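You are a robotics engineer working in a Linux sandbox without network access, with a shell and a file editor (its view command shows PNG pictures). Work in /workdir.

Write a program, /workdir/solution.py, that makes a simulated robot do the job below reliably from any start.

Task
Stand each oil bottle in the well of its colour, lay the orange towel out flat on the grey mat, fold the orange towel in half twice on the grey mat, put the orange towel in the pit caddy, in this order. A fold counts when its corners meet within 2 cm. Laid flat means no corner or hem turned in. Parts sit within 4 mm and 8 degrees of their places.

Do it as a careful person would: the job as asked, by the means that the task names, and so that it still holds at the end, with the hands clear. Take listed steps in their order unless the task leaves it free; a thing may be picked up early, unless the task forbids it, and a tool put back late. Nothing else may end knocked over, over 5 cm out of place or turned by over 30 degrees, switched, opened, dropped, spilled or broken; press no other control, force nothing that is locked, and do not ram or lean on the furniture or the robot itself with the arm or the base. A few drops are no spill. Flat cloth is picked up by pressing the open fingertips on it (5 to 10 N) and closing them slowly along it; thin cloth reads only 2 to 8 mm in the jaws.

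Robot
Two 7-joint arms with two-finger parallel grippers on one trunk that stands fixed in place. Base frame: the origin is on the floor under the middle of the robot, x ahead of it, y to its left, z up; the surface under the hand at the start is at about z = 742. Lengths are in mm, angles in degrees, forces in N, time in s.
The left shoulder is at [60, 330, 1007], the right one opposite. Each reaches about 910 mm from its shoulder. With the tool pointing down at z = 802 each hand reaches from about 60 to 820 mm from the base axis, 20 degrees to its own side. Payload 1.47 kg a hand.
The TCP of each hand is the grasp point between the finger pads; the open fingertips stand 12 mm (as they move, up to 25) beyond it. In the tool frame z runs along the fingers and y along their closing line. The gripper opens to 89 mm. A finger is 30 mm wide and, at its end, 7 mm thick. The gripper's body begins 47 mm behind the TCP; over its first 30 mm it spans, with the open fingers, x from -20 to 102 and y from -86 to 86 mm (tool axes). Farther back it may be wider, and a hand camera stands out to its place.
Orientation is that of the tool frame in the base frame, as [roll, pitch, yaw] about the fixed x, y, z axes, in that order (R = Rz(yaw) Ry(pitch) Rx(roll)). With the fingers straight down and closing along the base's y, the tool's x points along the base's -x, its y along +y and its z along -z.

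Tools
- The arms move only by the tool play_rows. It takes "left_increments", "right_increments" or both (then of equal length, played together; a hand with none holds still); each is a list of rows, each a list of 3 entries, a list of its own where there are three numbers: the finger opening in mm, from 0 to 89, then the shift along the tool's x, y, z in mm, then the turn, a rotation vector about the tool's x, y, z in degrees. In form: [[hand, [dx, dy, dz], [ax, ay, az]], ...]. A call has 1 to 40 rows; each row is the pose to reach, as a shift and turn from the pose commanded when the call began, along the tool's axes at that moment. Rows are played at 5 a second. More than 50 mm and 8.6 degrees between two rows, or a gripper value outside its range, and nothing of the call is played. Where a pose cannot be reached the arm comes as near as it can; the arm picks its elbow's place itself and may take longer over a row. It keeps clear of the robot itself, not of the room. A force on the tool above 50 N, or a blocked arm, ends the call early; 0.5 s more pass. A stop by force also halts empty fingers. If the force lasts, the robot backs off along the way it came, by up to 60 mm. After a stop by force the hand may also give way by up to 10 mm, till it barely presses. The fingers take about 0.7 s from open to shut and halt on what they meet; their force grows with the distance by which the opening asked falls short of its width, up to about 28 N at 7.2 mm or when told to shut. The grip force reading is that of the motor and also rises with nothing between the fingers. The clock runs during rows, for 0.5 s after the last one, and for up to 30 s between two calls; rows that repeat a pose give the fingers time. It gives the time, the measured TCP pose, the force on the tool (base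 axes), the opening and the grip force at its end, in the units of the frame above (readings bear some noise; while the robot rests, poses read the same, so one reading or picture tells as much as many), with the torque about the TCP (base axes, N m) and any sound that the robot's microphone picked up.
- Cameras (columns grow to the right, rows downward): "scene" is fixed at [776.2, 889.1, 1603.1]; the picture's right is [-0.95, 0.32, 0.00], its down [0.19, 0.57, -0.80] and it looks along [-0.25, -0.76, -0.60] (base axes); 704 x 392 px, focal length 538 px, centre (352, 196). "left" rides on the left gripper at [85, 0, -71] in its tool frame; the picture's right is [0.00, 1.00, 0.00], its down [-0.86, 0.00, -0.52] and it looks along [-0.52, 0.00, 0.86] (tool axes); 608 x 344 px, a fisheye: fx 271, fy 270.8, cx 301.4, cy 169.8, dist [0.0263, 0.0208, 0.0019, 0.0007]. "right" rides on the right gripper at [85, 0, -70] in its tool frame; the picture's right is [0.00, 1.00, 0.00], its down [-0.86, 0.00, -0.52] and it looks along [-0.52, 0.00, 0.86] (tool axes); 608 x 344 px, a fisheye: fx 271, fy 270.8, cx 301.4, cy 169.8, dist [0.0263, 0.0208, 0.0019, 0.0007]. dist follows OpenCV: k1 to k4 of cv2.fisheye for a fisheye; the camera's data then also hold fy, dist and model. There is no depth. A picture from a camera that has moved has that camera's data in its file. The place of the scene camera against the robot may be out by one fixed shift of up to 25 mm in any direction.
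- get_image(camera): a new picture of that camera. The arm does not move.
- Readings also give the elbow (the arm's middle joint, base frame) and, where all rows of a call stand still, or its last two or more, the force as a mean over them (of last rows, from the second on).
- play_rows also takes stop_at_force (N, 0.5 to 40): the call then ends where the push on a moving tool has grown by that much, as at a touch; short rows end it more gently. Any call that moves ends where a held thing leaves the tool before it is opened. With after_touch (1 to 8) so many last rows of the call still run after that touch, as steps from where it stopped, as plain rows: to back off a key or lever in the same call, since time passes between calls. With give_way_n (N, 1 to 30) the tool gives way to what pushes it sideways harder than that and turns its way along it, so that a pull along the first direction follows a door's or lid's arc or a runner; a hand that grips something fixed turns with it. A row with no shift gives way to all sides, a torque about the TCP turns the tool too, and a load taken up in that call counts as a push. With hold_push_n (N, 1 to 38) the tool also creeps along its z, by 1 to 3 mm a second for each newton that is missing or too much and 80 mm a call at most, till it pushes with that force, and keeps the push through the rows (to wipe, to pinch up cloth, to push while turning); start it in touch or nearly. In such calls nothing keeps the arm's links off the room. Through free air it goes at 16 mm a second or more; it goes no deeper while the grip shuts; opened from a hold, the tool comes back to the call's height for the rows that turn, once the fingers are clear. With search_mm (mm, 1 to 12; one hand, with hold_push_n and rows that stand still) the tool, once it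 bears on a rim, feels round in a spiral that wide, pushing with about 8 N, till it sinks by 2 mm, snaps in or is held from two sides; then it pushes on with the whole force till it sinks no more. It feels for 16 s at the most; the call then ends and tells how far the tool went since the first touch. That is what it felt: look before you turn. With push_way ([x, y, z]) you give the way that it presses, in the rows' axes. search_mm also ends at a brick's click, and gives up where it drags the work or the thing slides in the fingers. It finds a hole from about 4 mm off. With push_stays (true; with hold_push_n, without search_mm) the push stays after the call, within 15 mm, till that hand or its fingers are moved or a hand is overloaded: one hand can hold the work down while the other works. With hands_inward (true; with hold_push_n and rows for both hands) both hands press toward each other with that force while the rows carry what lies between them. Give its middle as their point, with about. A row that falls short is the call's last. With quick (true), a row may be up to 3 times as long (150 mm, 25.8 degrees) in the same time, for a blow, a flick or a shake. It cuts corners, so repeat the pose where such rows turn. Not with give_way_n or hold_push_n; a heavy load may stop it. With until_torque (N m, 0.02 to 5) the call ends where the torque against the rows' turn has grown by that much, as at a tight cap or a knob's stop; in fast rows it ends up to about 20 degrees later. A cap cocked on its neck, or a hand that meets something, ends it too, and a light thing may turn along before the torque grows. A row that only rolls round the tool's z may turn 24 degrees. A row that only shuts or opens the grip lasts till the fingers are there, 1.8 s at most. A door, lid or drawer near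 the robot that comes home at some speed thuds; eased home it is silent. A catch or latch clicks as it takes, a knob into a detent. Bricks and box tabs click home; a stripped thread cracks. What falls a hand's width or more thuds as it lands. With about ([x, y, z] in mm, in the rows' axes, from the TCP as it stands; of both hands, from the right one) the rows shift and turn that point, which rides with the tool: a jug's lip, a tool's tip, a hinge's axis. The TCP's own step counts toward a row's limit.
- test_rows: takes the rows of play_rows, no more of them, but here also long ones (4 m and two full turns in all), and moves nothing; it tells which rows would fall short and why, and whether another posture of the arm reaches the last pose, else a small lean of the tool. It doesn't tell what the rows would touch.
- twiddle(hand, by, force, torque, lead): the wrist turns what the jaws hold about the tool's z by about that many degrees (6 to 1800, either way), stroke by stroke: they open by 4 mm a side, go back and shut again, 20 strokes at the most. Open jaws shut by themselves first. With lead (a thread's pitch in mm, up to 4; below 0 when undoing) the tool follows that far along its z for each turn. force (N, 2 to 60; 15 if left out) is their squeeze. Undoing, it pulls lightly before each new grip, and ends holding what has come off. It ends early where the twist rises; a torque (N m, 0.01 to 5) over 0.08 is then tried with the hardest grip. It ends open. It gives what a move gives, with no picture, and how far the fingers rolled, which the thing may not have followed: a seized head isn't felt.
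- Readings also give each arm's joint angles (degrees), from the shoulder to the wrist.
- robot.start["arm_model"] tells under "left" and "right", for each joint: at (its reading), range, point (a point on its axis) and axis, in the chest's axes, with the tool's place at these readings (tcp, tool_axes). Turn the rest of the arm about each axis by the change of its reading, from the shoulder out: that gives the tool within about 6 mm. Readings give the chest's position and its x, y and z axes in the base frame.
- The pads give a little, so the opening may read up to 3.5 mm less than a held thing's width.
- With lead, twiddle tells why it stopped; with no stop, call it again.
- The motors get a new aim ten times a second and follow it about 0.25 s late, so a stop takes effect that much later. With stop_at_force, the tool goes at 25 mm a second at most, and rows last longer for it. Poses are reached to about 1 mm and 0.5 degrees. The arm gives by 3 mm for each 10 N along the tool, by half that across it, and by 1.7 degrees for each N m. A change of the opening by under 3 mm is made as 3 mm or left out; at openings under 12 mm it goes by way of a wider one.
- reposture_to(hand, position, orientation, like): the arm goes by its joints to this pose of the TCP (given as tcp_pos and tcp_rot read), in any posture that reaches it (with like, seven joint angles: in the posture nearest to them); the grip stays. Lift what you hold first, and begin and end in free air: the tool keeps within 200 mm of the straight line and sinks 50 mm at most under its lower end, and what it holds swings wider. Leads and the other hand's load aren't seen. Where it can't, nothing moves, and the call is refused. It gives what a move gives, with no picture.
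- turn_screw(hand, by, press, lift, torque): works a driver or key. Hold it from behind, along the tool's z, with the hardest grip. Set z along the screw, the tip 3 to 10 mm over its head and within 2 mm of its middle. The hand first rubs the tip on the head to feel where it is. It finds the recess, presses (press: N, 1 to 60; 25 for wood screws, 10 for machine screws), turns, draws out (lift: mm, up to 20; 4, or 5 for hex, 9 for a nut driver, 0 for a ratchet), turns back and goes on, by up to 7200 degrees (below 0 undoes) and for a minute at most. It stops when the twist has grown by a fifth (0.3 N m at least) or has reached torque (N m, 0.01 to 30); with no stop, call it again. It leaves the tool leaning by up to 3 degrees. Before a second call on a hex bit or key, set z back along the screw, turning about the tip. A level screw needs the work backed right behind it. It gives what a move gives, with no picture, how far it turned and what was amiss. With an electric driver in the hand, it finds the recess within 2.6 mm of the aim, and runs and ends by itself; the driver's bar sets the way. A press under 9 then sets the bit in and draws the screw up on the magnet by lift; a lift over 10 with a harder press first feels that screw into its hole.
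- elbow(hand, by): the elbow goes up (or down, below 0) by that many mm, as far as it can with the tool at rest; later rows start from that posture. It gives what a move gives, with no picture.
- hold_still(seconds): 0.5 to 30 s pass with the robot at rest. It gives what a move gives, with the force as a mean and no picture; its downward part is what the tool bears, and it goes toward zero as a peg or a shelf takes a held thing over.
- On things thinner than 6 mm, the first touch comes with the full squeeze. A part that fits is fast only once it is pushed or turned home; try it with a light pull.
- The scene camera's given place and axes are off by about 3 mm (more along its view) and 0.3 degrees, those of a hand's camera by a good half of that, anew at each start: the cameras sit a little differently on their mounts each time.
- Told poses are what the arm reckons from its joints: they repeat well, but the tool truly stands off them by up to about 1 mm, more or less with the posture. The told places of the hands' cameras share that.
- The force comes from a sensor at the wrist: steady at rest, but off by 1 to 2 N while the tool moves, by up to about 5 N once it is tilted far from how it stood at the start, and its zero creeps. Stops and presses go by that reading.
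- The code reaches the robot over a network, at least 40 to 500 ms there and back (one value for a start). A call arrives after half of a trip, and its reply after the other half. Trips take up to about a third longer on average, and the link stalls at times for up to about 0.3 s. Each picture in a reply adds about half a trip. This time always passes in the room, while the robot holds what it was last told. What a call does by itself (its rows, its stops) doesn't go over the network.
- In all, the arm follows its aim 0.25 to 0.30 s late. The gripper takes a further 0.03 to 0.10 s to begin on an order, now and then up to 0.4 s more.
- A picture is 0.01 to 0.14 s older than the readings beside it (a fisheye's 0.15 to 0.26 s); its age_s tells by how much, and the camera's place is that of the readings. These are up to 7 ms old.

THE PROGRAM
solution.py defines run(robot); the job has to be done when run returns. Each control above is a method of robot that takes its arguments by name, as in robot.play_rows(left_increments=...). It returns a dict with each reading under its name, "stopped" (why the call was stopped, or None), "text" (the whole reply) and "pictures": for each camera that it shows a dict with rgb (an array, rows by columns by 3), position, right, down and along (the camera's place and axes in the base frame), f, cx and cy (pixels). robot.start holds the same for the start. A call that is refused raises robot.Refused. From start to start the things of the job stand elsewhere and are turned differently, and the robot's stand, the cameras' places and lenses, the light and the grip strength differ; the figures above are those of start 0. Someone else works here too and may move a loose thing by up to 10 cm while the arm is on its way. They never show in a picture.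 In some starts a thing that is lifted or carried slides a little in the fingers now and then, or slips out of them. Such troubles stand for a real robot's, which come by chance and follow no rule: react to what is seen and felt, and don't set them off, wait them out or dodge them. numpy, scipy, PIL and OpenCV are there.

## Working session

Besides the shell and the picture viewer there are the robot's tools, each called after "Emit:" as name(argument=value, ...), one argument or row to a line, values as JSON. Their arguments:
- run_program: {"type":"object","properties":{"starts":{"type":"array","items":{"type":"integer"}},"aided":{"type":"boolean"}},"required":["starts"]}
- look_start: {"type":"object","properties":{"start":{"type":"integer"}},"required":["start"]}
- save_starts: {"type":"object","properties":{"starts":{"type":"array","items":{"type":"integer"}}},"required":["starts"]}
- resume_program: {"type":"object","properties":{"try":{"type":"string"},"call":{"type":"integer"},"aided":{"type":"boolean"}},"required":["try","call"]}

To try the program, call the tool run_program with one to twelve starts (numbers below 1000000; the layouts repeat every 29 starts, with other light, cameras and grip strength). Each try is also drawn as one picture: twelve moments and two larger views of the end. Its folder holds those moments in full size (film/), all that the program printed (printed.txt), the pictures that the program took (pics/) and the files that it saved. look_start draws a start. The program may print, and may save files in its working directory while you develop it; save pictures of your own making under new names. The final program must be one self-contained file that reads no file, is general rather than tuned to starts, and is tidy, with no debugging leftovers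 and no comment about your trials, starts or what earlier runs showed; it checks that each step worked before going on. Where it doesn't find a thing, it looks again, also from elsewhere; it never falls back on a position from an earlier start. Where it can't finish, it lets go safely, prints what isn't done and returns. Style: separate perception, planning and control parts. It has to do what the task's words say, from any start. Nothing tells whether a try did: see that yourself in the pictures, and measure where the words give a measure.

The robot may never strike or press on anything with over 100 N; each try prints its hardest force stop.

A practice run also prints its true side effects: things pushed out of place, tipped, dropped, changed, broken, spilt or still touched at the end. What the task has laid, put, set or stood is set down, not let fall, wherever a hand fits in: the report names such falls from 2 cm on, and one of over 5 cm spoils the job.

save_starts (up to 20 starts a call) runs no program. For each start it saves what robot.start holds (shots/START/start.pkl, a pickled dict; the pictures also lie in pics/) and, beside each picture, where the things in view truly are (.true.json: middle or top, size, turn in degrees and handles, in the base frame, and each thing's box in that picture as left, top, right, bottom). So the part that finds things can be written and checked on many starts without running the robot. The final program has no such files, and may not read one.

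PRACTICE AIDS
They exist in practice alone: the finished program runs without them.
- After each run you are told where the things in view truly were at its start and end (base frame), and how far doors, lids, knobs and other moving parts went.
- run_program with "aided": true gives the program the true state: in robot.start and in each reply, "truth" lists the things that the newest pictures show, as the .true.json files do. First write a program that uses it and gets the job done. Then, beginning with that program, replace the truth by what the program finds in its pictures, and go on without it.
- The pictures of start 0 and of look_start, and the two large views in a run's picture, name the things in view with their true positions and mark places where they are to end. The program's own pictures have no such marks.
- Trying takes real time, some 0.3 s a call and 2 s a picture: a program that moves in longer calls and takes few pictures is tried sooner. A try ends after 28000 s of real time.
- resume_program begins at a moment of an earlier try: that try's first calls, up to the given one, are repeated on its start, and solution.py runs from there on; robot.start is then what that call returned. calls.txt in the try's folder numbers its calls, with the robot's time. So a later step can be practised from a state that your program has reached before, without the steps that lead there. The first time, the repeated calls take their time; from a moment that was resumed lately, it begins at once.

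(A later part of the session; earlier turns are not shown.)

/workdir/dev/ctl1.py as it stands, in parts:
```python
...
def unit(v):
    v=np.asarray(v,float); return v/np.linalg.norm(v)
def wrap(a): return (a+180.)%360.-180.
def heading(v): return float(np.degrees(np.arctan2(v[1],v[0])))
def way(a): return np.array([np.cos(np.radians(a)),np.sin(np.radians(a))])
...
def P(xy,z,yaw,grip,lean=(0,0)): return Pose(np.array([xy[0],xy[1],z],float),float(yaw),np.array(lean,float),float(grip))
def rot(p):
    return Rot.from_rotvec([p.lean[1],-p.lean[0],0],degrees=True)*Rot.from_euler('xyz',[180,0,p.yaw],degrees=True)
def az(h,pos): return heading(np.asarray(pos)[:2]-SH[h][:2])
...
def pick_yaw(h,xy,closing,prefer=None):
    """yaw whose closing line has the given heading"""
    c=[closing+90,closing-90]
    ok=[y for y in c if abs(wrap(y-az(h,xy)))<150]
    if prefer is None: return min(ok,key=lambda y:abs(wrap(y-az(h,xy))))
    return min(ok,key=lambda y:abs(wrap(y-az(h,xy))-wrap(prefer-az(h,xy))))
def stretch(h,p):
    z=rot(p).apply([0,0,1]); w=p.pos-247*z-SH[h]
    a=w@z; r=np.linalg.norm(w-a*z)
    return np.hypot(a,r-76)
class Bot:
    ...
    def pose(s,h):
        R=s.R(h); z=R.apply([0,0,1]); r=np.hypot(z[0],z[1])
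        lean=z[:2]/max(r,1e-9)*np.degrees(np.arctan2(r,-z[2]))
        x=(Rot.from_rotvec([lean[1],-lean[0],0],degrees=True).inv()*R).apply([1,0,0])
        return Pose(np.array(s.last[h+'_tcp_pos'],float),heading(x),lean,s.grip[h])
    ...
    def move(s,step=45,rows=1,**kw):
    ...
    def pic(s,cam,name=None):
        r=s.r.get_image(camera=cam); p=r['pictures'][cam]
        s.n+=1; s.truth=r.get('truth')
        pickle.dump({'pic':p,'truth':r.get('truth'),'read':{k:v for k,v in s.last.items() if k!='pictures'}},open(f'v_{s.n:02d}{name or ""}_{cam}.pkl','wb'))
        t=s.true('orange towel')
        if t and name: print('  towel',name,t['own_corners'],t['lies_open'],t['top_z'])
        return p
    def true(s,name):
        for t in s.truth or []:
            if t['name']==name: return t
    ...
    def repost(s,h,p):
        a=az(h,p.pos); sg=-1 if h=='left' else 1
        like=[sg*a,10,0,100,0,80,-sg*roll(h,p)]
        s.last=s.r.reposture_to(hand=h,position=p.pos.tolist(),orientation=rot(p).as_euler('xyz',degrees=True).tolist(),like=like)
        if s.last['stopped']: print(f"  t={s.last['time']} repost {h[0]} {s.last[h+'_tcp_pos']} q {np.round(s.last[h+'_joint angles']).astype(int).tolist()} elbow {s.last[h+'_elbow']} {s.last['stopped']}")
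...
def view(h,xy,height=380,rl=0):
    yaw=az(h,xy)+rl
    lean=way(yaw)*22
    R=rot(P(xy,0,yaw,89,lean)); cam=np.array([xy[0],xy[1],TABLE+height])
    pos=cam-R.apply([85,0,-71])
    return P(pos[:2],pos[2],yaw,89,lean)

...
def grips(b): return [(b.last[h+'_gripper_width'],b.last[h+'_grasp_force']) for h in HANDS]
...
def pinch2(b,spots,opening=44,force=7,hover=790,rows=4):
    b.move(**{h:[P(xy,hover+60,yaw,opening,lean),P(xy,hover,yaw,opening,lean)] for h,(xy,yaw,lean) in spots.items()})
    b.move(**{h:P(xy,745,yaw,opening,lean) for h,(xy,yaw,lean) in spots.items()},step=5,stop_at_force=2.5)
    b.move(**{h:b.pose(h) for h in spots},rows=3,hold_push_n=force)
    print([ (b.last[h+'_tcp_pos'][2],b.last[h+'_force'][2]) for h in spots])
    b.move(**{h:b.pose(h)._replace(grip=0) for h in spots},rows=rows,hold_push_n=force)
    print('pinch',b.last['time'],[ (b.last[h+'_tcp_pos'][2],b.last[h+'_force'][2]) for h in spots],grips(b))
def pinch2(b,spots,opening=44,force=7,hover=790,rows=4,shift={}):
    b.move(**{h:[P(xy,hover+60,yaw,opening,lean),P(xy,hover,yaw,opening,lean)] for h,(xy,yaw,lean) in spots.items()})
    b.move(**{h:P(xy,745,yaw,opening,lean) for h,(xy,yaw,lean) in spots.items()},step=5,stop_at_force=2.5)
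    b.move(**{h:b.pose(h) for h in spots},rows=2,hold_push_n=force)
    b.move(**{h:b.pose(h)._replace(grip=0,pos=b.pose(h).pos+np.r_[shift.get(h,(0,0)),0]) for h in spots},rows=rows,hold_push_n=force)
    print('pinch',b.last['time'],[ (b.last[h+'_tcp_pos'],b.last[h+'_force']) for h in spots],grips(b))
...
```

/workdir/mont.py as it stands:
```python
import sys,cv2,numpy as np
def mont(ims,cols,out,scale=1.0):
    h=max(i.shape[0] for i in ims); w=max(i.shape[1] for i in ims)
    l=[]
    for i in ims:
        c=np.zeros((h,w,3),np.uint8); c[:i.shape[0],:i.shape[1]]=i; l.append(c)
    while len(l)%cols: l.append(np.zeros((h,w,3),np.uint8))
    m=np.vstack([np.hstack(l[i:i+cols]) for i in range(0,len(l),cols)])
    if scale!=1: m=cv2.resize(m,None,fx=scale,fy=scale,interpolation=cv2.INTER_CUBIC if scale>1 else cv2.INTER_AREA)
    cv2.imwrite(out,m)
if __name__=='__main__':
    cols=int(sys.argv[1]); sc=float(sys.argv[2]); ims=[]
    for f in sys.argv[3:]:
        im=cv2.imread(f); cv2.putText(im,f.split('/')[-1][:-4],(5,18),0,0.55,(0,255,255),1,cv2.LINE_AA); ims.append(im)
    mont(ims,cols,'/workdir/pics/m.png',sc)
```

Emit:
resume_program(
  try="019_start0",
  call=71,
  aided=true,
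)

```text
start 0: the program ran to its end; ended at 175 s after 17 calls; force stops 0; side effects: none; picture: runs/021_start0/film.png
truly, at the start (base frame, mm): pit caddy middle [676.0, 47.0, 760.0], turned -89.0 degrees; green capped oil middle [625.0, -11.0, 791.0], turned -89.0 degrees; yellow capped oil middle [622.0, 101.0, 791.0], turned -89.0 degrees; red capped oil middle [674.0, 19.0, 791.0], turned -89.0 degrees; blue capped oil middle [624.0, 45.0, 791.0], turned -89.0 degrees; purple capped oil middle [673.0, 75.0, 791.0], turned -89.0 degrees; orange towel middle [386.0, 120.0, 760.0], its own corners [[385.0, 91.0, 743.0], [489.0, 131.0, 750.0], [405.0, 220.0, 757.0], [407.0, 7.0, 743.0]], 27% lying open; grey mat top [565.0, -305.0, 741.0], turned 90.0 degrees; pit caddy top [696.0, 47.0, 744.0], turned 91.0 degrees; brown spares carton right bottom flap middle [599.0, 415.0, 744.0], turned to -0.0 degrees (shut 90.0, open 0.0); red tape gun middle [724.0, 252.0, 769.0], turned 10.0 degrees
truly, at the end (base frame, mm): pit caddy middle [676.0, 47.0, 760.0], turned -89.0 degrees; green capped oil middle [625.0, -11.0, 791.0], turned -89.0 degrees; yellow capped oil middle [622.0, 101.0, 791.0], turned -89.0 degrees; red capped oil middle [674.0, 19.0, 791.0], turned -89.0 degrees; blue capped oil middle [624.0, 45.0, 791.0], turned -89.0 degrees; purple capped oil middle [673.0, 75.0, 791.0], turned -89.0 degrees; orange towel middle [515.0, -308.0, 759.0], its own corners [[590.0, -257.0, 767.0], [523.0, -263.0, 744.0], [545.0, -248.0, 744.0], [586.0, -240.0, 751.0]], 23% lying open; grey mat top [565.0, -305.0, 741.0], turned 90.0 degrees; pit caddy top [696.0, 47.0, 744.0], turned 91.0 degrees; brown spares carton right bottom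 flap middle [599.0, 415.0, 744.0], turned to -0.0 degrees (shut 90.0, open 0.0); brown spares carton back bottom flap middle [595.0, 445.0, 751.0], turned to 0.0 degrees (shut 90.0, open 0.0); folded club t-shirt middle [445.0, -655.0, 771.0], turned -89.0 degrees; folded club t-shirt middle [455.0, -650.0, 750.0], turned -91.0 degrees; brown spares carton right wall middle [682.0, 415.0, 744.0], turned to 2.0 degrees (shut 90.0, open 0.0); brown spares carton back wall middle [682.0, 445.0, 751.0], turned to 178.0 degrees (shut 90.0, open 0.0); red tape gun middle [724.0, 252.0, 769.0], turned 10.0 degrees
truly, parts that move: brown spares carton right bottom flap turns from 90 (shut) to 0 (open) degrees: -0 at the start, -0 to -0 on the way, -0 at the end; brown spares carton back bottom flap turns from 90 (shut) to 0 (open) degrees: 0 at the start, 0 to 0 on the way, 0 at the end; brown spares carton right wall turns from 90 (shut) to 0 (open) degrees: 2 at the start, 2 to 2 on the way, 2 at the end; brown spares carton back wall turns from 90 (shut) to 0 (open) degrees: 178 at the start, 178 to 178 on the way, 178 at the end; brown spares carton front bottom flap turns from 90 (shut) to 0 (open) degrees: 0 at the start, 0 to 0 on the way, 0 at the end; brown spares carton left bottom flap turns from 90 (shut) to 0 (open) degrees: 0 at the start, 0 to 0 on the way, 0 at the end
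pinch 154.4 [([518.3, -204.3, 781.1], [-1.6, -0.9, 11.2])] [(88.8, 0.0), (17.5, 27.1)]
  towel grip [[543.0, -157.0, 765.0], [542.0, -154.0, 744.0], [551.0, -153.0, 749.0], [549.0, -139.0, 763.0]] 0.21 790.0
  towel hang [[448.0, -156.0, 937.0], [425.0, -155.0, 892.0], [435.0, -148.0, 903.0], [454.0, -140.0, 928.0]] 0.11 962.0
[(88.8, 0.1), (16.5, 23.0)]
  towel down [[575.0, -258.0, 769.0], [523.0, -260.0, 744.0], [543.0, -247.0, 744.0], [580.0, -242.0, 759.0]] 0.2 799.0
  towel laid [[590.0, -257.0, 767.0], [523.0, -263.0, 744.0], [545.0, -248.0, 744.0], [586.0, -240.0, 751.0]] 0.23 792.0
```

```bash
cd /workdir; python3 mont.py 3 0.8 $(ls $(ls -dtr runs/* | tail -1)/pics/*.png | tail -5); tail -1 $(ls -dtr runs/* | tail -1)/calls.txt
```

```text
88 175.1 s get_image
```

View /workdir/pics/m.png

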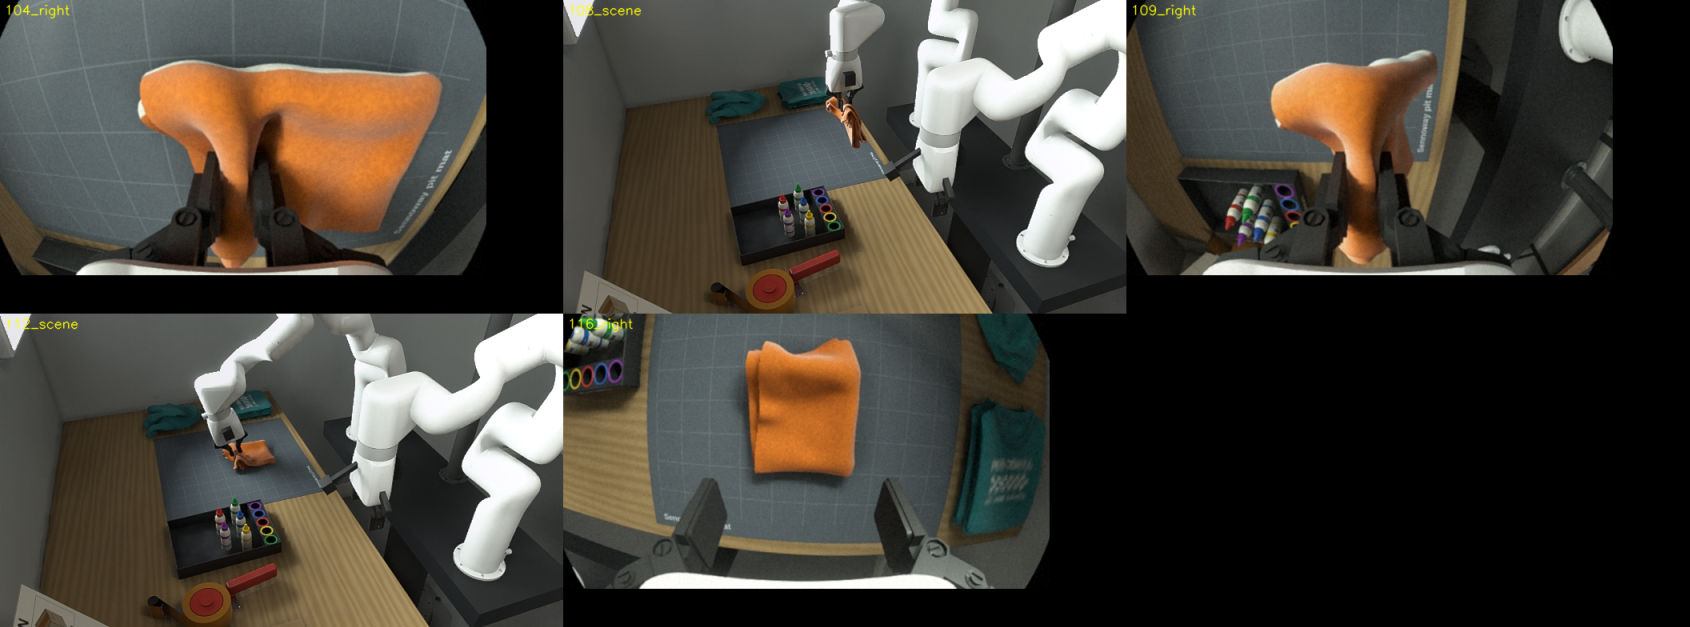

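```bash
cd /workdir; cat > dev/e16.py <<'EOF'
def run(robot):
    b=Bot(robot)
    b.pic('right')
    u=np.array([-1,0.]); p=np.array([377+36,-212.]); yaw=-90
    pinch2(b,{'right':(p,yaw,(0,0))},opening=64,force=10,rows=8,hover=810)
    b.pic('right','grip')
    b.move(right=[P(p-u*20,840,yaw,0),P(p-u*70,900,yaw,0),P(p-u*90,960,yaw,0)],step=15)
    b.last=robot.hold_still(seconds=1)
    b.pic('scene','hang'); b.pic('right'); print(grips(b))
    q=p+[40,-100]
    b.move(right=P(q-u*120,950,yaw,0),step=25)
    b.move(right=[P(q+u*s,z,yaw,0,-u*l) for s,z,l in [(-110,915,5),(-70,865,15),(-30,822,25),(0,790,25)]],step=12)
    b.pic('scene','down')
    b.move(right=b.pose('right')._replace(grip=60),rows=5)
    b.move(right=P(q+u*15,880,yaw,60),step=15)
    b.move(right=view('right',q-u*50,280))
    b.pic('right','laid')
EOF
cat dev/ctl1.py dev/e16.py > solution.py
```

```text
(no output)
```

Emit:
resume_program(
  try="019_start0",
  call=71,
  aided=true,
)

```text
start 0: the program ran to its end; ended at 177 s after 17 calls; force stops 0; side effects: none; picture: runs/022_start0/film.png
truly, at the start (base frame, mm): pit caddy middle [676.0, 47.0, 760.0], turned -89.0 degrees; green capped oil middle [625.0, -11.0, 791.0], turned -89.0 degrees; yellow capped oil middle [622.0, 101.0, 791.0], turned -89.0 degrees; red capped oil middle [674.0, 19.0, 791.0], turned -89.0 degrees; blue capped oil middle [624.0, 45.0, 791.0], turned -89.0 degrees; purple capped oil middle [673.0, 75.0, 791.0], turned -89.0 degrees; orange towel middle [386.0, 120.0, 760.0], its own corners [[385.0, 91.0, 743.0], [489.0, 131.0, 750.0], [405.0, 220.0, 757.0], [407.0, 7.0, 743.0]], 27% lying open; grey mat top [565.0, -305.0, 741.0], turned 90.0 degrees; pit caddy top [696.0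, 47.0, 744.0], turned 91.0 degrees; brown spares carton right bottom flap middle [599.0, 415.0, 744.0], turned to -0.0 degrees (shut 90.0, open 0.0); red tape gun middle [724.0, 252.0, 769.0], turned 10.0 degrees
truly, at the end (base frame, mm): pit caddy middle [676.0, 47.0, 760.0], turned -89.0 degrees; green capped oil middle [625.0, -11.0, 791.0], turned -89.0 degrees; yellow capped oil middle [622.0, 101.0, 791.0], turned -89.0 degrees; red capped oil middle [674.0, 19.0, 791.0], turned -89.0 degrees; blue capped oil middle [624.0, 45.0, 791.0], turned -89.0 degrees; purple capped oil middle [673.0, 75.0, 791.0], turned -89.0 degrees; orange towel middle [505.0, -308.0, 758.0], its own corners [[580.0, -249.0, 764.0], [581.0, -255.0, 744.0], [585.0, -242.0, 747.0], [586.0, -233.0, 758.0]], 25% lying open; grey mat top [565.0, -305.0, 741.0], turned 90.0 degrees; pit caddy top [696.0, 47.0, 744.0], turned 91.0 degrees; brown spares carton right bottom flap middle [599.0, 415.0, 744.0], turned to -0.0 degrees (shut 90.0, open 0.0); brown spares carton back bottom flap middle [595.0, 445.0, 751.0], turned to 0.0 degrees (shut 90.0, open 0.0); folded club t-shirt middle [445.0, -655.0, 771.0], turned -89.0 degrees; folded club t-shirt middle [455.0, -650.0, 750.0], turned -91.0 degrees; brown spares carton right wall middle [682.0, 415.0, 744.0], turned to 2.0 degrees (shut 90.0, open 0.0); brown spares carton back wall middle [682.0, 445.0, 751.0], turned to 178.0 degrees (shut 90.0, open 0.0); red tape gun middle [724.0, 252.0, 769.0], turned 10.0 degrees
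truly, parts that move: brown spares carton right bottom flap turns from 90 (shut) to 0 (open) degrees: -0 at the start, -0 to -0 on the way, -0 at the end; brown spares carton back bottom flap turns from 90 (shut) to 0 (open) degrees: 0 at the start, 0 to 0 on the way, 0 at the end; brown spares carton right wall turns from 90 (shut) to 0 (open) degrees: 2 at the start, 2 to 2 on the way, 2 at the end; brown spares carton back wall turns from 90 (shut) to 0 (open) degrees: 178 at the start, 178 to 178 on the way, 178 at the end; brown spares carton front bottom flap turns from 90 (shut) to 0 (open) degrees: 0 at the start, 0 to 0 on the way, 0 at the end; brown spares carton left bottom flap turns from 90 (shut) to 0 (open) degrees: 0 at the start, 0 to 0 on the way, 0 at the end
pinch 155.1 [([418.0, -210.2, 778.7], [2.3, -0.9, 12.3])] [(88.8, 0.0), (17.5, 27.1)]
  towel grip [[536.0, -151.0, 762.0], [541.0, -155.0, 745.0], [550.0, -151.0, 750.0], [538.0, -134.0, 753.0]] 0.21 784.0
  t=159.2 r [ 499.8 -212.6  953.3] err [-3.2 -0.6 -6.7] 0.6d F [0.2, 0.3, -0.7] w 16.5/24.8 roll -105 q [29, -2, -14, 121, 0, 61, 105] 
  towel hang [[537.0, -151.0, 820.0], [520.0, -160.0, 793.0], [527.0, -147.0, 797.0], [531.0, -133.0, 810.0]] 0.1 958.0
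[(88.8, 0.1), (16.5, 24.3)]
  towel down [[579.0, -249.0, 764.0], [580.0, -256.0, 744.0], [585.0, -242.0, 747.0], [586.0, -233.0, 758.0]] 0.23 797.0
  towel laid [[580.0, -249.0, 764.0], [581.0, -255.0, 744.0], [585.0, -242.0, 747.0], [586.0, -233.0, 758.0]] 0.25 784.0
```

```bash
cd /workdir; python3 mont.py 3 0.8 $(ls $(ls -dtr runs/* | tail -1)/pics/*.png | tail -5); tail -1 $(ls -dtr runs/* | tail -1)/calls.txt
```

```text
88 176.9 s get_image
```

View /workdir/pics/m.png

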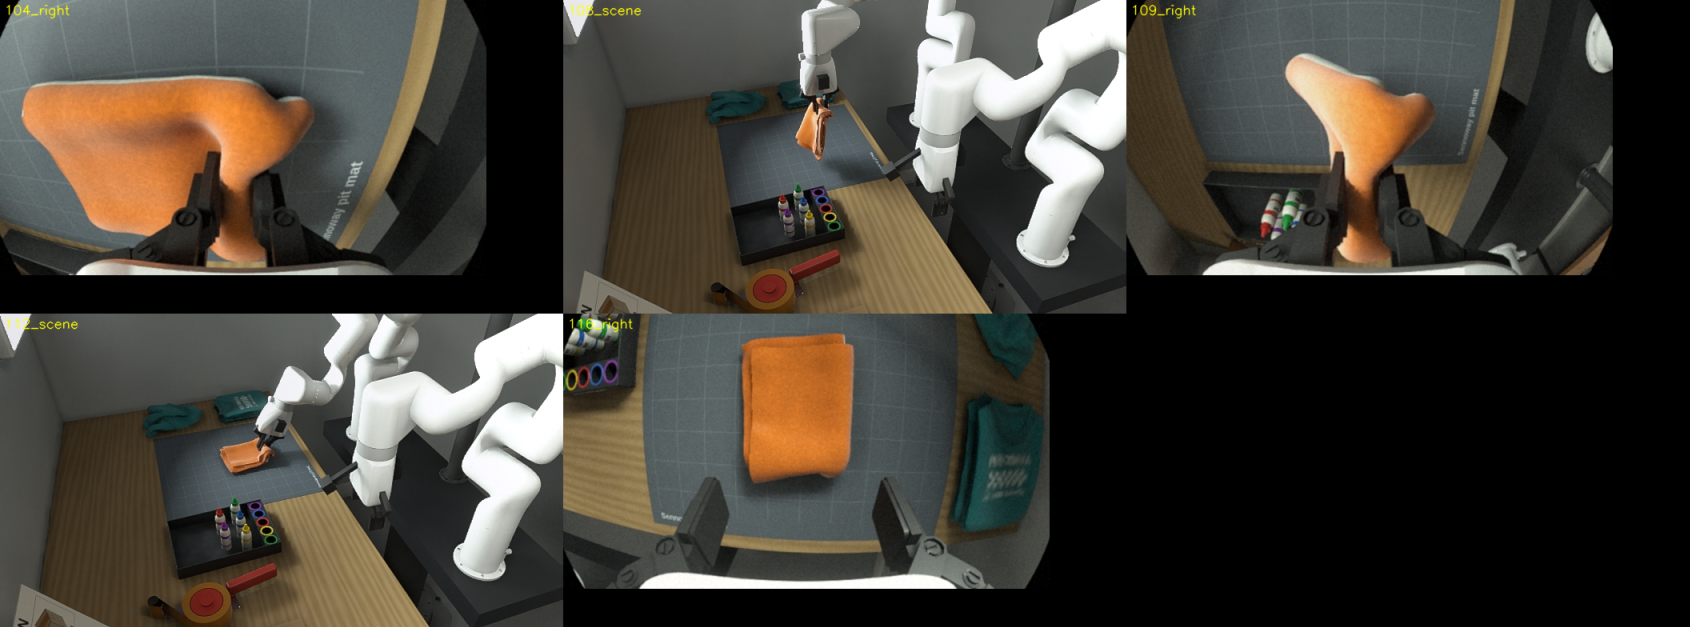

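```bash
cd /workdir; python3 - <<'EOF'
import pickle,numpy as np
for s in range(29):
    d=pickle.load(open(f'shots/{s}/start.pkl','rb'))
    import json,glob
    T={}
    for f in glob.glob(f'shots/{s}/pics/*.true.json'):
        j=json.load(open(f)); j=j if isinstance(j,list) else j.get('things',j)
        for t in j: T[(t['name'],'top' in t)]=t
    c=T[('pit caddy',False)]; tr=T.get(('pit caddy',True)); m=T[('grey mat',True)]; tw=T[('orange towel',False)]
    g=T.get(('green capped oil',False),{}).get('centre'); y=T.get(('yellow capped oil',False),{}).get('centre')
    w=np.array(c['centre'][:2])-np.array(tr['top'][:2])
    print(s,'L',np.round(d['left_tcp_pos']).astype(int).tolist(),'R',np.round(d['right_tcp_pos']).astype(int).tolist(),'mat',m['top'],'caddy',c['centre'][:2],c['yaw'],'wells@',round(np.degrees(np.arctan2(w[1],w[0]))),'towel',tw['centre'][:2])
EOF
python3 mont.py 3 0.8 shots/1/pics/000_left.png shots/5/pics/000_left.png shots/9/pics/000_left.png shots/13/pics/000_left.png shots/20/pics/000_left.png shots/26/pics/000_left.png shots/1/pics/000_right.png shots/5/pics/000_right.png shots/9/pics/000_right.png
```

```text
0 L [431, 171, 1067] R [415, -205, 1075] mat [565.0, -305.0, 741.0] caddy [676.0, 47.0] -89.0 wells@ 180 towel [386.0, 120.0]
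1 L [412, 211, 1021] R [440, -145, 1066] mat [465.0, -255.0, 741.0] caddy [631.0, 4.0] -166.0 wells@ 104 towel [323.0, 154.0]
2 L [463, 213, 1021] R [433, -165, 1041] mat [465.0, -205.0, 741.0] caddy [576.0, 67.0] 158.0 wells@ 67 towel [279.0, 206.0]
3 L [485, 224, 986] R [364, -145, 1085] mat [515.0, -305.0, 741.0] caddy [639.0, 53.0] -87.0 wells@ -177 towel [344.0, 18.0]
4 L [377, 268, 1092] R [460, -52, 1000] mat [515.0, -155.0, 741.0] caddy [574.0, 115.0] 172.0 wells@ 84 towel [284.0, 255.0]
5 L [494, 288, 1005] R [479, -97, 1056] mat [465.0, -205.0, 741.0] caddy [588.0, 162.0] -90.0 wells@ 180 towel [308.0, 214.0]
6 L [421, 300, 1042] R [388, -50, 1085] mat [515.0, -105.0, 741.0] caddy [679.0, 182.0] -75.0 wells@ -165 towel [347.0, 299.0]
7 L [435, 158, 1040] R [372, -124, 1090] mat [465.0, -255.0, 741.0] caddy [524.0, 37.0] -166.0 wells@ 104 towel [243.0, 109.0]
8 L [427, 179, 1032] R [424, -186, 1059] mat [515.0, -255.0, 741.0] caddy [716.0, 80.0] -100.0 wells@ 168 towel [318.0, 158.0]
9 L [454, 452, 1002] R [463, -10, 1059] mat [565.0, -105.0, 741.0] caddy [708.0, 249.0] -87.0 wells@ -177 towel [366.0, 283.0]
10 L [400, 232, 1074] R [372, -122, 1073] mat [515.0, -205.0, 741.0] caddy [575.0, 100.0] 179.0 wells@ 87 towel [346.0, 224.0]
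11 L [423, 321, 1039] R [450, -108, 1047] mat [615.0, -205.0, 741.0] caddy [742.0, 153.0] -91.0 wells@ 177 towel [460.0, 227.0]
12 L [382, 86, 1081] R [411, -212, 1069] mat [515.0, -305.0, 741.0] caddy [643.0, -43.0] -139.0 wells@ 131 towel [338.0, 22.0]
13 L [474, 340, 1056] R [434, -163, 1062] mat [615.0, -205.0, 741.0] caddy [679.0, 99.0] -176.0 wells@ 96 towel [420.0, 191.0]
14 L [423, 280, 1027] R [457, -75, 1016] mat [565.0, -105.0, 741.0] caddy [647.0, 188.0] 9.0 wells@ -81 towel [390.0, 329.0]
15 L [370, 277, 1086] R [385, -73, 1055] mat [565.0, -155.0, 741.0] caddy [626.0, 98.0] -85.0 wells@ -177 towel [377.0, 258.0]
16 L [371, 276, 1077] R [389, -46, 1070] mat [565.0, -155.0, 741.0] caddy [735.0, 143.0] -123.0 wells@ 147 towel [369.0, 294.0]
17 L [395, 306, 1062] R [381, -88, 1076] mat [565.0, -155.0, 741.0] caddy [724.0, 194.0] -91.0 wells@ 180 towel [380.0, 258.0]
18 L [431, 168, 1062] R [367, -136, 1081] mat [515.0, -255.0, 741.0] caddy [645.0, 30.0] 76.0 wells@ -11 towel [337.0, 67.0]
19 L [436, 157, 1028] R [402, -229, 1032] mat [465.0, -305.0, 741.0] caddy [545.0, -20.0] -175.0 wells@ 96 towel [307.0, 91.0]
20 L [403, 480, 1091] R [389, 38, 1068] mat [465.0, -105.0, 741.0] caddy [588.0, 262.0] -90.0 wells@ 180 towel [258.0, 333.0]
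21 L [407, 220, 1056] R [454, -87, 1006] mat [615.0, -155.0, 741.0] caddy [678.0, 102.0] 78.0 wells@ -11 towel [418.0, 245.0]
22 L [380, 264, 1093] R [387, -58, 1072] mat [565.0, -155.0, 741.0] caddy [695.0, 163.0] -98.0 wells@ 171 towel [337.0, 214.0]
23 L [504, 387, 1029] R [456, -76, 1045] mat [465.0, -105.0, 741.0] caddy [686.0, 209.0] -179.0 wells@ 90 towel [322.0, 206.0]
24 L [399, 235, 1054] R [417, -199, 1085] mat [465.0, -255.0, 741.0] caddy [633.0, 51.0] 178.0 wells@ 90 towel [283.0, 153.0]
25 L [406, 223, 1079] R [433, -165, 1021] mat [565.0, -255.0, 741.0] caddy [705.0, 103.0] -86.0 wells@ -177 towel [399.0, 68.0]
26 L [418, 198, 1030] R [420, -195, 1075] mat [565.0, -255.0, 741.0] caddy [671.0, 30.0] -21.0 wells@ -110 towel [379.0, 120.0]
27 L [409, 216, 1047] R [377, -107, 1070] mat [465.0, -255.0, 741.0] caddy [672.0, 86.0] -92.0 wells@ 177 towel [297.0, 151.0]
28 L [362, 150, 1092] R [441, -140, 1002] mat [515.0, -255.0, 741.0] caddy [612.0, 76.0] -104.0 wells@ 168 towel [299.0, 170.0]
```

View /workdir/pics/m.png

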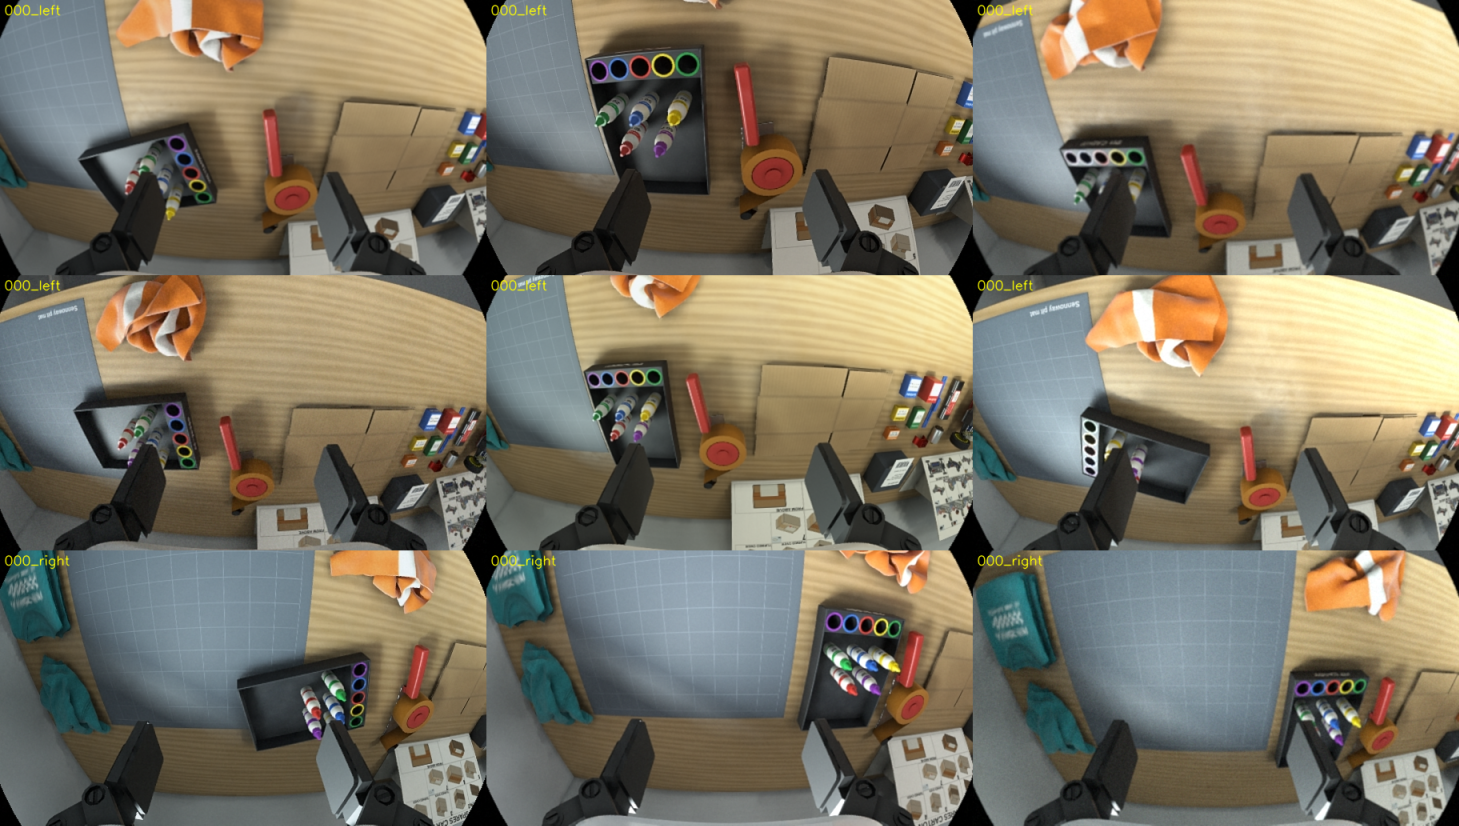

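```bash
cd /workdir; cat >> dev/ctl1.py <<'EOF'
def look(h,pt,dist,yaw=None,tilt=21,limit=625):
    a=az(h,pt); yaw=a if yaw is None else yaw
    for extra in range(0,70,2):
        lean=tilt*way(yaw)+extra*way(a)
        R=rot(P(pt,0,yaw,89,lean)); ray=R.apply([-np.sin(np.radians(21)),0,np.cos(np.radians(21))])
        pos=np.asarray(pt,float)-dist*ray-R.apply([85,0,-71])
        p=P(pos[:2],pos[2],yaw,89,lean)
        if stretch(h,p)<limit: break
    return p
EOF
cat > dev/e17.py <<'EOF'
def run(robot):
    b=Bot(robot)
    T={(t['name'],'top' in t):t for t in robot.start['truth']}
    c=np.array(T['pit caddy',False]['centre'][:2]); w=unit(c-np.array(T['pit caddy',True]['top'][:2]))
    b.repost('right',look('right',(520,-210,742),450,yaw=0))
    b.repost('left',look('left',(520,190,742),450,yaw=0))
    robot.hold_still(seconds=0.5)
    b.pic('right'); b.pic('left')
    tw=T['orange towel',False]['centre']
    b.move(left=look('left',(tw[0]+20,tw[1],750),330,yaw=-20),right=look('right',(480,-380,742),400))
    b.pic('left')
    yaw=pick_yaw('left',c,heading(w))
    b.move(left=look('left',np.r_[c+w*60,780],260,yaw)); b.pic('left')
    b.move(left=look('left',np.r_[c+w*120,780],170,yaw)); b.pic('left')
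    b.move(left=look('left',np.r_[c+w*120,780],200,yaw,tilt=0)); b.pic('left')
    b.move(left=look('left',np.r_[c+w*40,820],170,yaw,tilt=0)); b.pic('left')
    y2=wrap(az('left',c)-np.sign(wrap(yaw-az('left',c)))*60)
    b.move(left=look('left',np.r_[c+w*60,780],260,y2)); b.pic('left')
EOF
cat dev/ctl1.py dev/e17.py > solution.py
```

```text
(no output)
```

Emit:
run_program(
  starts=[0,9,26,21,12,7],
  aided=true,
)

```text
start 0: the program ran to its end; ended at 26 s after 17 calls; force stops 0; side effects: none; picture: runs/023_start0/film.png
truly, at the start (base frame, mm): pit caddy middle [676.0, 47.0, 760.0], turned -89.0 degrees; green capped oil middle [625.0, -11.0, 791.0], turned -89.0 degrees; yellow capped oil middle [622.0, 101.0, 791.0], turned -89.0 degrees; red capped oil middle [674.0, 19.0, 791.0], turned -89.0 degrees; blue capped oil middle [624.0, 45.0, 791.0], turned -89.0 degrees; purple capped oil middle [673.0, 75.0, 791.0], turned -89.0 degrees; orange towel middle [386.0, 120.0, 760.0], its own corners [[385.0, 91.0, 743.0], [489.0, 131.0, 750.0], [405.0, 220.0, 757.0], [407.0, 7.0, 743.0]], 27% lying open; grey mat top [565.0, -305.0, 741.0], turned 90.0 degrees; pit caddy top [696.0, 47.0, 744.0], turned 91.0 degrees; brown spares carton right bottom flap middle [599.0, 415.0, 744.0], turned to -0.0 degrees (shut 90.0, open 0.0); red tape gun middle [724.0, 252.0, 769.0], turned 10.0 degrees
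truly, at the end (base frame, mm): pit caddy middle [676.0, 47.0, 760.0], turned -89.0 degrees; green capped oil middle [625.0, -11.0, 791.0], turned -89.0 degrees; yellow capped oil middle [622.0, 101.0, 791.0], turned -89.0 degrees; red capped oil middle [674.0, 19.0, 791.0], turned -89.0 degrees; blue capped oil middle [624.0, 45.0, 791.0], turned -89.0 degrees; purple capped oil middle [673.0, 75.0, 791.0], turned -89.0 degrees; orange towel middle [386.0, 120.0, 760.0], its own corners [[385.0, 91.0, 743.0], [489.0, 131.0, 750.0], [405.0, 220.0, 757.0], [407.0, 7.0, 743.0]], 27% lying open; grey mat top [565.0, -305.0, 741.0], turned 90.0 degrees; pit caddy top [696.0, 47.0, 744.0], turned 91.0 degrees; red tape gun middle [724.0, 252.0, 769.0], turned 10.0 degrees; folded club t-shirt middle [445.0, -655.0, 771.0], turned -89.0 degrees; folded club t-shirt middle [455.0, -650.0, 750.0], turned -91.0 degrees; brown spares carton right bottom flap middle [599.0, 415.0, 744.0], turned to -0.0 degrees (shut 90.0, open 0.0)
truly, parts that move: brown spares carton right bottom flap turns from 90 (shut) to 0 (open) degrees: -0 at the start, -0 to -0 on the way, -0 at the end; brown spares carton back bottom flap turns from 90 (shut) to 0 (open) degrees: 0 at the start, 0 to 0 on the way, 0 at the end; brown spares carton right wall turns from 90 (shut) to 0 (open) degrees: 2 at the start, 2 to 2 on the way, 2 at the end; brown spares carton back wall turns from 90 (shut) to 0 (open) degrees: 178 at the start, 178 to 178 on the way, 178 at the end; brown spares carton right top flap turns from 90 (shut) to 0 (open) degrees: -0 at the start, -0 to -0 on the way, -0 at the end

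start 9: the program ran to its end; ended at 24 s after 17 calls; force stops 0; side effects: none; picture: runs/023_start9/film.png
truly, at the start (base frame, mm): pit caddy middle [708.0, 249.0, 760.0], turned -87.0 degrees; green capped oil middle [658.0, 191.0, 791.0], turned -87.0 degrees; yellow capped oil middle [653.0, 303.0, 791.0], turned -87.0 degrees; red capped oil middle [707.0, 221.0, 791.0], turned -87.0 degrees; blue capped oil middle [656.0, 247.0, 791.0], turned -87.0 degrees; purple capped oil middle [704.0, 277.0, 791.0], turned -87.0 degrees; orange towel middle [366.0, 283.0, 760.0], its own corners [[375.0, 234.0, 743.0], [443.0, 348.0, 747.0], [383.0, 374.0, 758.0], [446.0, 166.0, 744.0]], 28% lying open; grey mat top [565.0, -105.0, 741.0], turned 90.0 degrees; pit caddy top [728.0, 250.0, 744.0], turned 93.0 degrees; brown spares carton right bottom flap middle [600.0, 615.0, 744.0], turned to -0.0 degrees (shut 90.0, open 0.0); brown spares carton back bottom flap middle [596.0, 645.0, 751.0], turned to 0.0 degrees (shut 90.0, open 0.0); red tape gun middle [724.0, 452.0, 769.0], turned 10.0 degrees; brown spares carton right wall middle [682.0, 615.0, 744.0], turned to 2.0 degrees (shut 90.0, open 0.0); brown spares carton back wall middle [682.0, 645.0, 751.0], turned to 178.0 degrees (shut 90.0, open 0.0); brown spares carton front bottom flap middle [596.0, 785.0, 742.0], turned to 0.0 degrees (shut 90.0, open 0.0); brown spares carton back top flap middle [768.0, 645.0, 751.0], turned to 0.0 degrees (shut 90.0, open 0.0)
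truly, at the end (base frame, mm): pit caddy middle [708.0, 249.0, 760.0], turned -87.0 degrees; green capped oil middle [658.0, 191.0, 791.0], turned -87.0 degrees; yellow capped oil middle [653.0, 303.0, 791.0], turned -87.0 degrees; red capped oil middle [707.0, 221.0, 791.0], turned -87.0 degrees; blue capped oil middle [656.0, 247.0, 791.0], turned -87.0 degrees; purple capped oil middle [704.0, 277.0, 791.0], turned -87.0 degrees; orange towel middle [366.0, 283.0, 760.0], its own corners [[375.0, 234.0, 743.0], [443.0, 348.0, 747.0], [383.0, 374.0, 758.0], [446.0, 166.0, 744.0]], 28% lying open; grey mat top [565.0, -105.0, 741.0], turned 90.0 degrees; pit caddy top [728.0, 250.0, 744.0], turned 93.0 degrees; folded club t-shirt middle [445.0, -455.0, 771.0], turned -89.0 degrees; folded club t-shirt middle [455.0, -451.0, 750.0], turned -91.0 degrees; red tape gun middle [724.0, 452.0, 769.0], turned 10.0 degrees; teal club t-shirt middle [736.0, -451.0, 766.0], its own corners (two of the hem, then the upper outer ends) [[744.0, -433.0, 741.0], [685.0, -467.0, 741.0], [649.0, -489.0, 745.0], [809.0, -385.0, 741.0]], the middle of its top edge [621.0, -451.0, 741.0], 24% lying open
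truly, parts that move: brown spares carton right bottom flap turns from 90 (shut) to 0 (open) degrees: -0 at the start, -0 to -0 on the way, -0 at the end; brown spares carton back bottom flap turns from 90 (shut) to 0 (open) degrees: 0 at the start, 0 to 0 on the way, 0 at the end; brown spares carton right wall turns from 90 (shut) to 0 (open) degrees: 2 at the start, 2 to 2 on the way, 2 at the end; brown spares carton back wall turns from 90 (shut) to 0 (open) degrees: 178 at the start, 178 to 178 on the way, 178 at the end; brown spares carton front bottom flap turns from 90 (shut) to 0 (open) degrees: 0 at the start, 0 to 0 on the way, 0 at the end; brown spares carton back top flap turns from 90 (shut) to 0 (open) degrees: 0 at the start, 0 to 0 on the way, 0 at the end; brown spares carton right top flap turns from 90 (shut) to 0 (open) degrees: -0 at the start, -0 to -0 on the way, -0 at the end

start 26: the program ran to its end; ended at 23 s after 17 calls; force stops 0; side effects: none; picture: runs/023_start26/film.png
truly, at the start (base frame, mm): pit caddy middle [671.0, 30.0, 761.0], turned -21.0 degrees; green capped oil middle [705.0, -38.0, 793.0], turned -21.0 degrees; yellow capped oil middle [601.0, 2.0, 793.0], turned -21.0 degrees; red capped oil middle [697.0, 19.0, 793.0], turned -21.0 degrees; blue capped oil middle [653.0, -18.0, 793.0], turned -21.0 degrees; purple capped oil middle [644.0, 38.0, 793.0], turned -21.0 degrees; orange towel middle [379.0, 120.0, 761.0], its own corners [[393.0, 127.0, 743.0], [472.0, 178.0, 758.0], [411.0, 195.0, 755.0], [423.0, -12.0, 743.0]], 28% lying open; grey mat top [565.0, -255.0, 741.0], turned 90.0 degrees; pit caddy top [678.0, 49.0, 745.0], turned 159.0 degrees; brown spares carton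 right bottom flap middle [599.0, 465.0, 744.0], turned to -0.0 degrees (shut 90.0, open 0.0); red tape gun middle [724.0, 302.0, 769.0], turned 10.0 degrees; brown spares carton back bottom flap middle [595.0, 495.0, 751.0], turned to 0.0 degrees (shut 90.0, open 0.0)
truly, at the end (base frame, mm): pit caddy middle [671.0, 30.0, 761.0], turned -21.0 degrees; green capped oil middle [705.0, -38.0, 793.0], turned -21.0 degrees; yellow capped oil middle [601.0, 2.0, 793.0], turned -21.0 degrees; red capped oil middle [697.0, 19.0, 793.0], turned -21.0 degrees; blue capped oil middle [653.0, -18.0, 793.0], turned -21.0 degrees; purple capped oil middle [644.0, 38.0, 793.0], turned -21.0 degrees; orange towel middle [379.0, 120.0, 761.0], its own corners [[393.0, 127.0, 743.0], [472.0, 178.0, 758.0], [411.0, 195.0, 755.0], [423.0, -12.0, 743.0]], 28% lying open; grey mat top [565.0, -255.0, 741.0], turned 90.0 degrees; pit caddy top [678.0, 49.0, 745.0], turned 159.0 degrees; red tape gun middle [724.0, 302.0, 769.0], turned 10.0 degrees; folded club t-shirt middle [445.0, -605.0, 771.0], turned -89.0 degrees; folded club t-shirt middle [455.0, -600.0, 750.0], turned -91.0 degrees
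truly, parts that move: brown spares carton right bottom flap turns from 90 (shut) to 0 (open) degrees: -0 at the start, -0 to -0 on the way, -0 at the end; brown spares carton back bottom flap turns from 90 (shut) to 0 (open) degrees: 0 at the start, 0 to 0 on the way, 0 at the end

start 21: the program ran to its end; ended at 32 s after 17 calls; force stops 0; side effects: none; picture: runs/023_start21/film.png
truly, at the start (base frame, mm): pit caddy middle [678.0, 102.0, 761.0], turned 78.0 degrees; green capped oil middle [740.0, 147.0, 792.0], turned 78.0 degrees; yellow capped oil middle [718.0, 37.0, 794.0], turned 78.0 degrees; red capped oil middle [685.0, 129.0, 792.0], turned 78.0 degrees; blue capped oil middle [729.0, 92.0, 793.0], turned 78.0 degrees; purple capped oil middle [674.0, 74.0, 793.0], turned 78.0 degrees; orange towel middle [418.0, 245.0, 761.0], its own corners [[423.0, 201.0, 743.0], [517.0, 280.0, 748.0], [478.0, 308.0, 784.0], [381.0, 90.0, 761.0]], 29% lying open; grey mat top [615.0, -155.0, 741.0], turned 90.0 degrees; pit caddy top [658.0, 106.0, 745.0], turned -102.0 degrees
truly, at the end (base frame, mm): pit caddy middle [678.0, 102.0, 761.0], turned 78.0 degrees; green capped oil middle [736.0, 146.0, 758.0], turned 48.0 degrees; yellow capped oil middle [718.0, 37.0, 794.0], turned 78.0 degrees; red capped oil middle [685.0, 129.0, 792.0], turned 79.0 degrees; blue capped oil middle [729.0, 92.0, 793.0], turned 78.0 degrees; purple capped oil middle [674.0, 75.0, 793.0], turned 78.0 degrees; orange towel middle [418.0, 245.0, 761.0], its own corners [[423.0, 201.0, 743.0], [517.0, 280.0, 748.0], [478.0, 308.0, 784.0], [381.0, 90.0, 761.0]], 29% lying open; grey mat top [615.0, -155.0, 741.0], turned 90.0 degrees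; pit caddy top [658.0, 106.0, 745.0], turned -102.0 degrees; folded club t-shirt middle [495.0, -504.0, 771.0], turned -89.0 degrees; folded club t-shirt middle [505.0, -500.0, 750.0], turned -91.0 degrees; red tape gun middle [774.0, 402.0, 769.0], turned 10.0 degrees
truly, parts that move: brown spares carton right wall turns from 90 (shut) to 0 (open) degrees: 2 at the start, 2 to 2 on the way, 2 at the end

start 12: the program ran to its end; ended at 27 s after 17 calls; force stops 0; side effects: none; picture: runs/023_start12/film.png
truly, at the start (base frame, mm): pit caddy middle [643.0, -43.0, 761.0], turned -139.0 degrees; green capped oil middle [567.0, -40.0, 793.0], turned -139.0 degrees; yellow capped oil middle [651.0, 34.0, 792.0], turned -139.0 degrees; red capped oil middle [621.0, -59.0, 793.0], turned -139.0 degrees; blue capped oil middle [609.0, -3.0, 792.0], turned -139.0 degrees; purple capped oil middle [663.0, -22.0, 793.0], turned -139.0 degrees; orange towel middle [338.0, 22.0, 760.0], its own corners [[349.0, 4.0, 743.0], [429.0, 90.0, 749.0], [346.0, 116.0, 756.0], [374.0, -113.0, 744.0]], 28% lying open; grey mat top [515.0, -305.0, 741.0], turned 90.0 degrees; pit caddy top [656.0, -58.0, 745.0], turned 41.0 degrees
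truly, at the end (base frame, mm): pit caddy middle [643.0, -43.0, 761.0], turned -139.0 degrees; green capped oil middle [567.0, -40.0, 793.0], turned -139.0 degrees; yellow capped oil middle [651.0, 34.0, 792.0], turned -139.0 degrees; red capped oil middle [621.0, -59.0, 793.0], turned -139.0 degrees; blue capped oil middle [609.0, -3.0, 792.0], turned -139.0 degrees; purple capped oil middle [663.0, -22.0, 793.0], turned -139.0 degrees; orange towel middle [338.0, 22.0, 760.0], its own corners [[349.0, 4.0, 743.0], [429.0, 90.0, 749.0], [346.0, 116.0, 756.0], [374.0, -113.0, 744.0]], 28% lying open; grey mat top [515.0, -305.0, 741.0], turned 90.0 degrees; pit caddy top [656.0, -58.0, 745.0], turned 41.0 degrees; red tape gun middle [674.0, 252.0, 769.0], turned 10.0 degrees; folded club t-shirt middle [395.0, -655.0, 771.0], turned -89.0 degrees; folded club t-shirt middle [405.0, -650.0, 750.0], turned -91.0 degrees; brown spares carton right wall middle [632.0, 415.0, 744.0], turned to 2.0 degrees (shut 90.0, open 0.0); brown spares carton right bottom flap middle [549.0, 415.0, 744.0], turned to -0.0 degrees (shut 90.0, open 0.0); brown spares carton back wall middle [632.0, 445.0, 751.0], turned to 178.0 degrees (shut 90.0, open 0.0); brown spares carton back bottom flap middle [545.0, 445.0, 751.0], turned to 0.0 degrees (shut 90.0, open 0.0)
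truly, parts that move: brown spares carton right bottom flap turns from 90 (shut) to 0 (open) degrees: -0 at the start, -0 to -0 on the way, -0 at the end; brown spares carton back bottom flap turns from 90 (shut) to 0 (open) degrees: 0 at the start, 0 to 0 on the way, 0 at the end; brown spares carton right wall turns from 90 (shut) to 0 (open) degrees: 2 at the start, 2 to 2 on the way, 2 at the end; brown spares carton back wall turns from 90 (shut) to 0 (open) degrees: 178 at the start, 178 to 178 on the way, 178 at the end

start 7: the program ran to its end; ended at 22 s after 17 calls; force stops 0; side effects: none; picture: runs/023_start7/film.png
truly, at the start (base frame, mm): pit caddy middle [524.0, 37.0, 761.0], turned -166.0 degrees; green capped oil middle [457.0, 74.0, 792.0], turned -166.0 degrees; yellow capped oil middle [566.0, 101.0, 792.0], turned -166.0 degrees; red capped oil middle [496.0, 32.0, 793.0], turned -166.0 degrees; blue capped oil middle [512.0, 87.0, 792.0], turned -166.0 degrees; purple capped oil middle [551.0, 46.0, 793.0], turned -166.0 degrees; orange towel middle [243.0, 109.0, 760.0], its own corners [[240.0, 72.0, 743.0], [345.0, 126.0, 749.0], [304.0, 156.0, 759.0], [268.0, 2.0, 743.0]], 28% lying open; grey mat top [465.0, -255.0, 741.0], turned 90.0 degrees; pit caddy top [529.0, 17.0, 745.0], turned 14.0 degrees; red tape gun middle [624.0, 302.0, 769.0], turned 10.0 degrees; brown spares carton right bottom flap middle [499.0, 465.0, 744.0], turned to -0.0 degrees (shut 90.0, open 0.0); brown spares carton back bottom flap middle [495.0, 495.0, 751.0], turned to 0.0 degrees (shut 90.0, open 0.0)
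truly, at the end (base frame, mm): pit caddy middle [524.0, 37.0, 761.0], turned -166.0 degrees; green capped oil middle [457.0, 74.0, 792.0], turned -166.0 degrees; yellow capped oil middle [566.0, 101.0, 792.0], turned -166.0 degrees; red capped oil middle [496.0, 32.0, 793.0], turned -166.0 degrees; blue capped oil middle [512.0, 87.0, 792.0], turned -166.0 degrees; purple capped oil middle [551.0, 46.0, 793.0], turned -166.0 degrees; orange towel middle [243.0, 109.0, 760.0], its own corners [[240.0, 72.0, 743.0], [345.0, 126.0, 749.0], [304.0, 156.0, 759.0], [268.0, 2.0, 743.0]], 28% lying open; grey mat top [465.0, -255.0, 741.0], turned 90.0 degrees; pit caddy top [529.0, 17.0, 745.0], turned 14.0 degrees; red tape gun middle [624.0, 302.0, 769.0], turned 10.0 degrees; folded club t-shirt middle [345.0, -605.0, 771.0], turned -89.0 degrees; brown spares carton right bottom flap middle [499.0, 465.0, 744.0], turned to -0.0 degrees (shut 90.0, open 0.0); folded club t-shirt middle [355.0, -601.0, 750.0], turned -91.0 degrees; brown spares carton right wall middle [582.0, 465.0, 744.0], turned to 2.0 degrees (shut 90.0, open 0.0); brown spares carton back bottom flap middle [495.0, 495.0, 751.0], turned to 0.0 degrees (shut 90.0, open 0.0); brown spares carton back wall middle [582.0, 495.0, 751.0], turned to 178.0 degrees (shut 90.0, open 0.0)
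truly, parts that move: brown spares carton right bottom flap turns from 90 (shut) to 0 (open) degrees: -0 at the start, -0 to -0 on the way, -0 at the end; brown spares carton back bottom flap turns from 90 (shut) to 0 (open) degrees: 0 at the start, 0 to 0 on the way, 0 at the end; brown spares carton right wall turns from 90 (shut) to 0 (open) degrees: 2 at the start, 2 to 2 on the way, 2 at the end; brown spares carton back wall turns from 90 (shut) to 0 (open) degrees: 178 at the start, 178 to 178 on the way, 178 at the end
```

```bash
cd /workdir; python3 mont.py 4 0.85 $(for d in $(ls -d runs/* | tail -6| head -3); do ls $d/pics/*.png | grep -v /000_; done)
```

```text
(no output)
```

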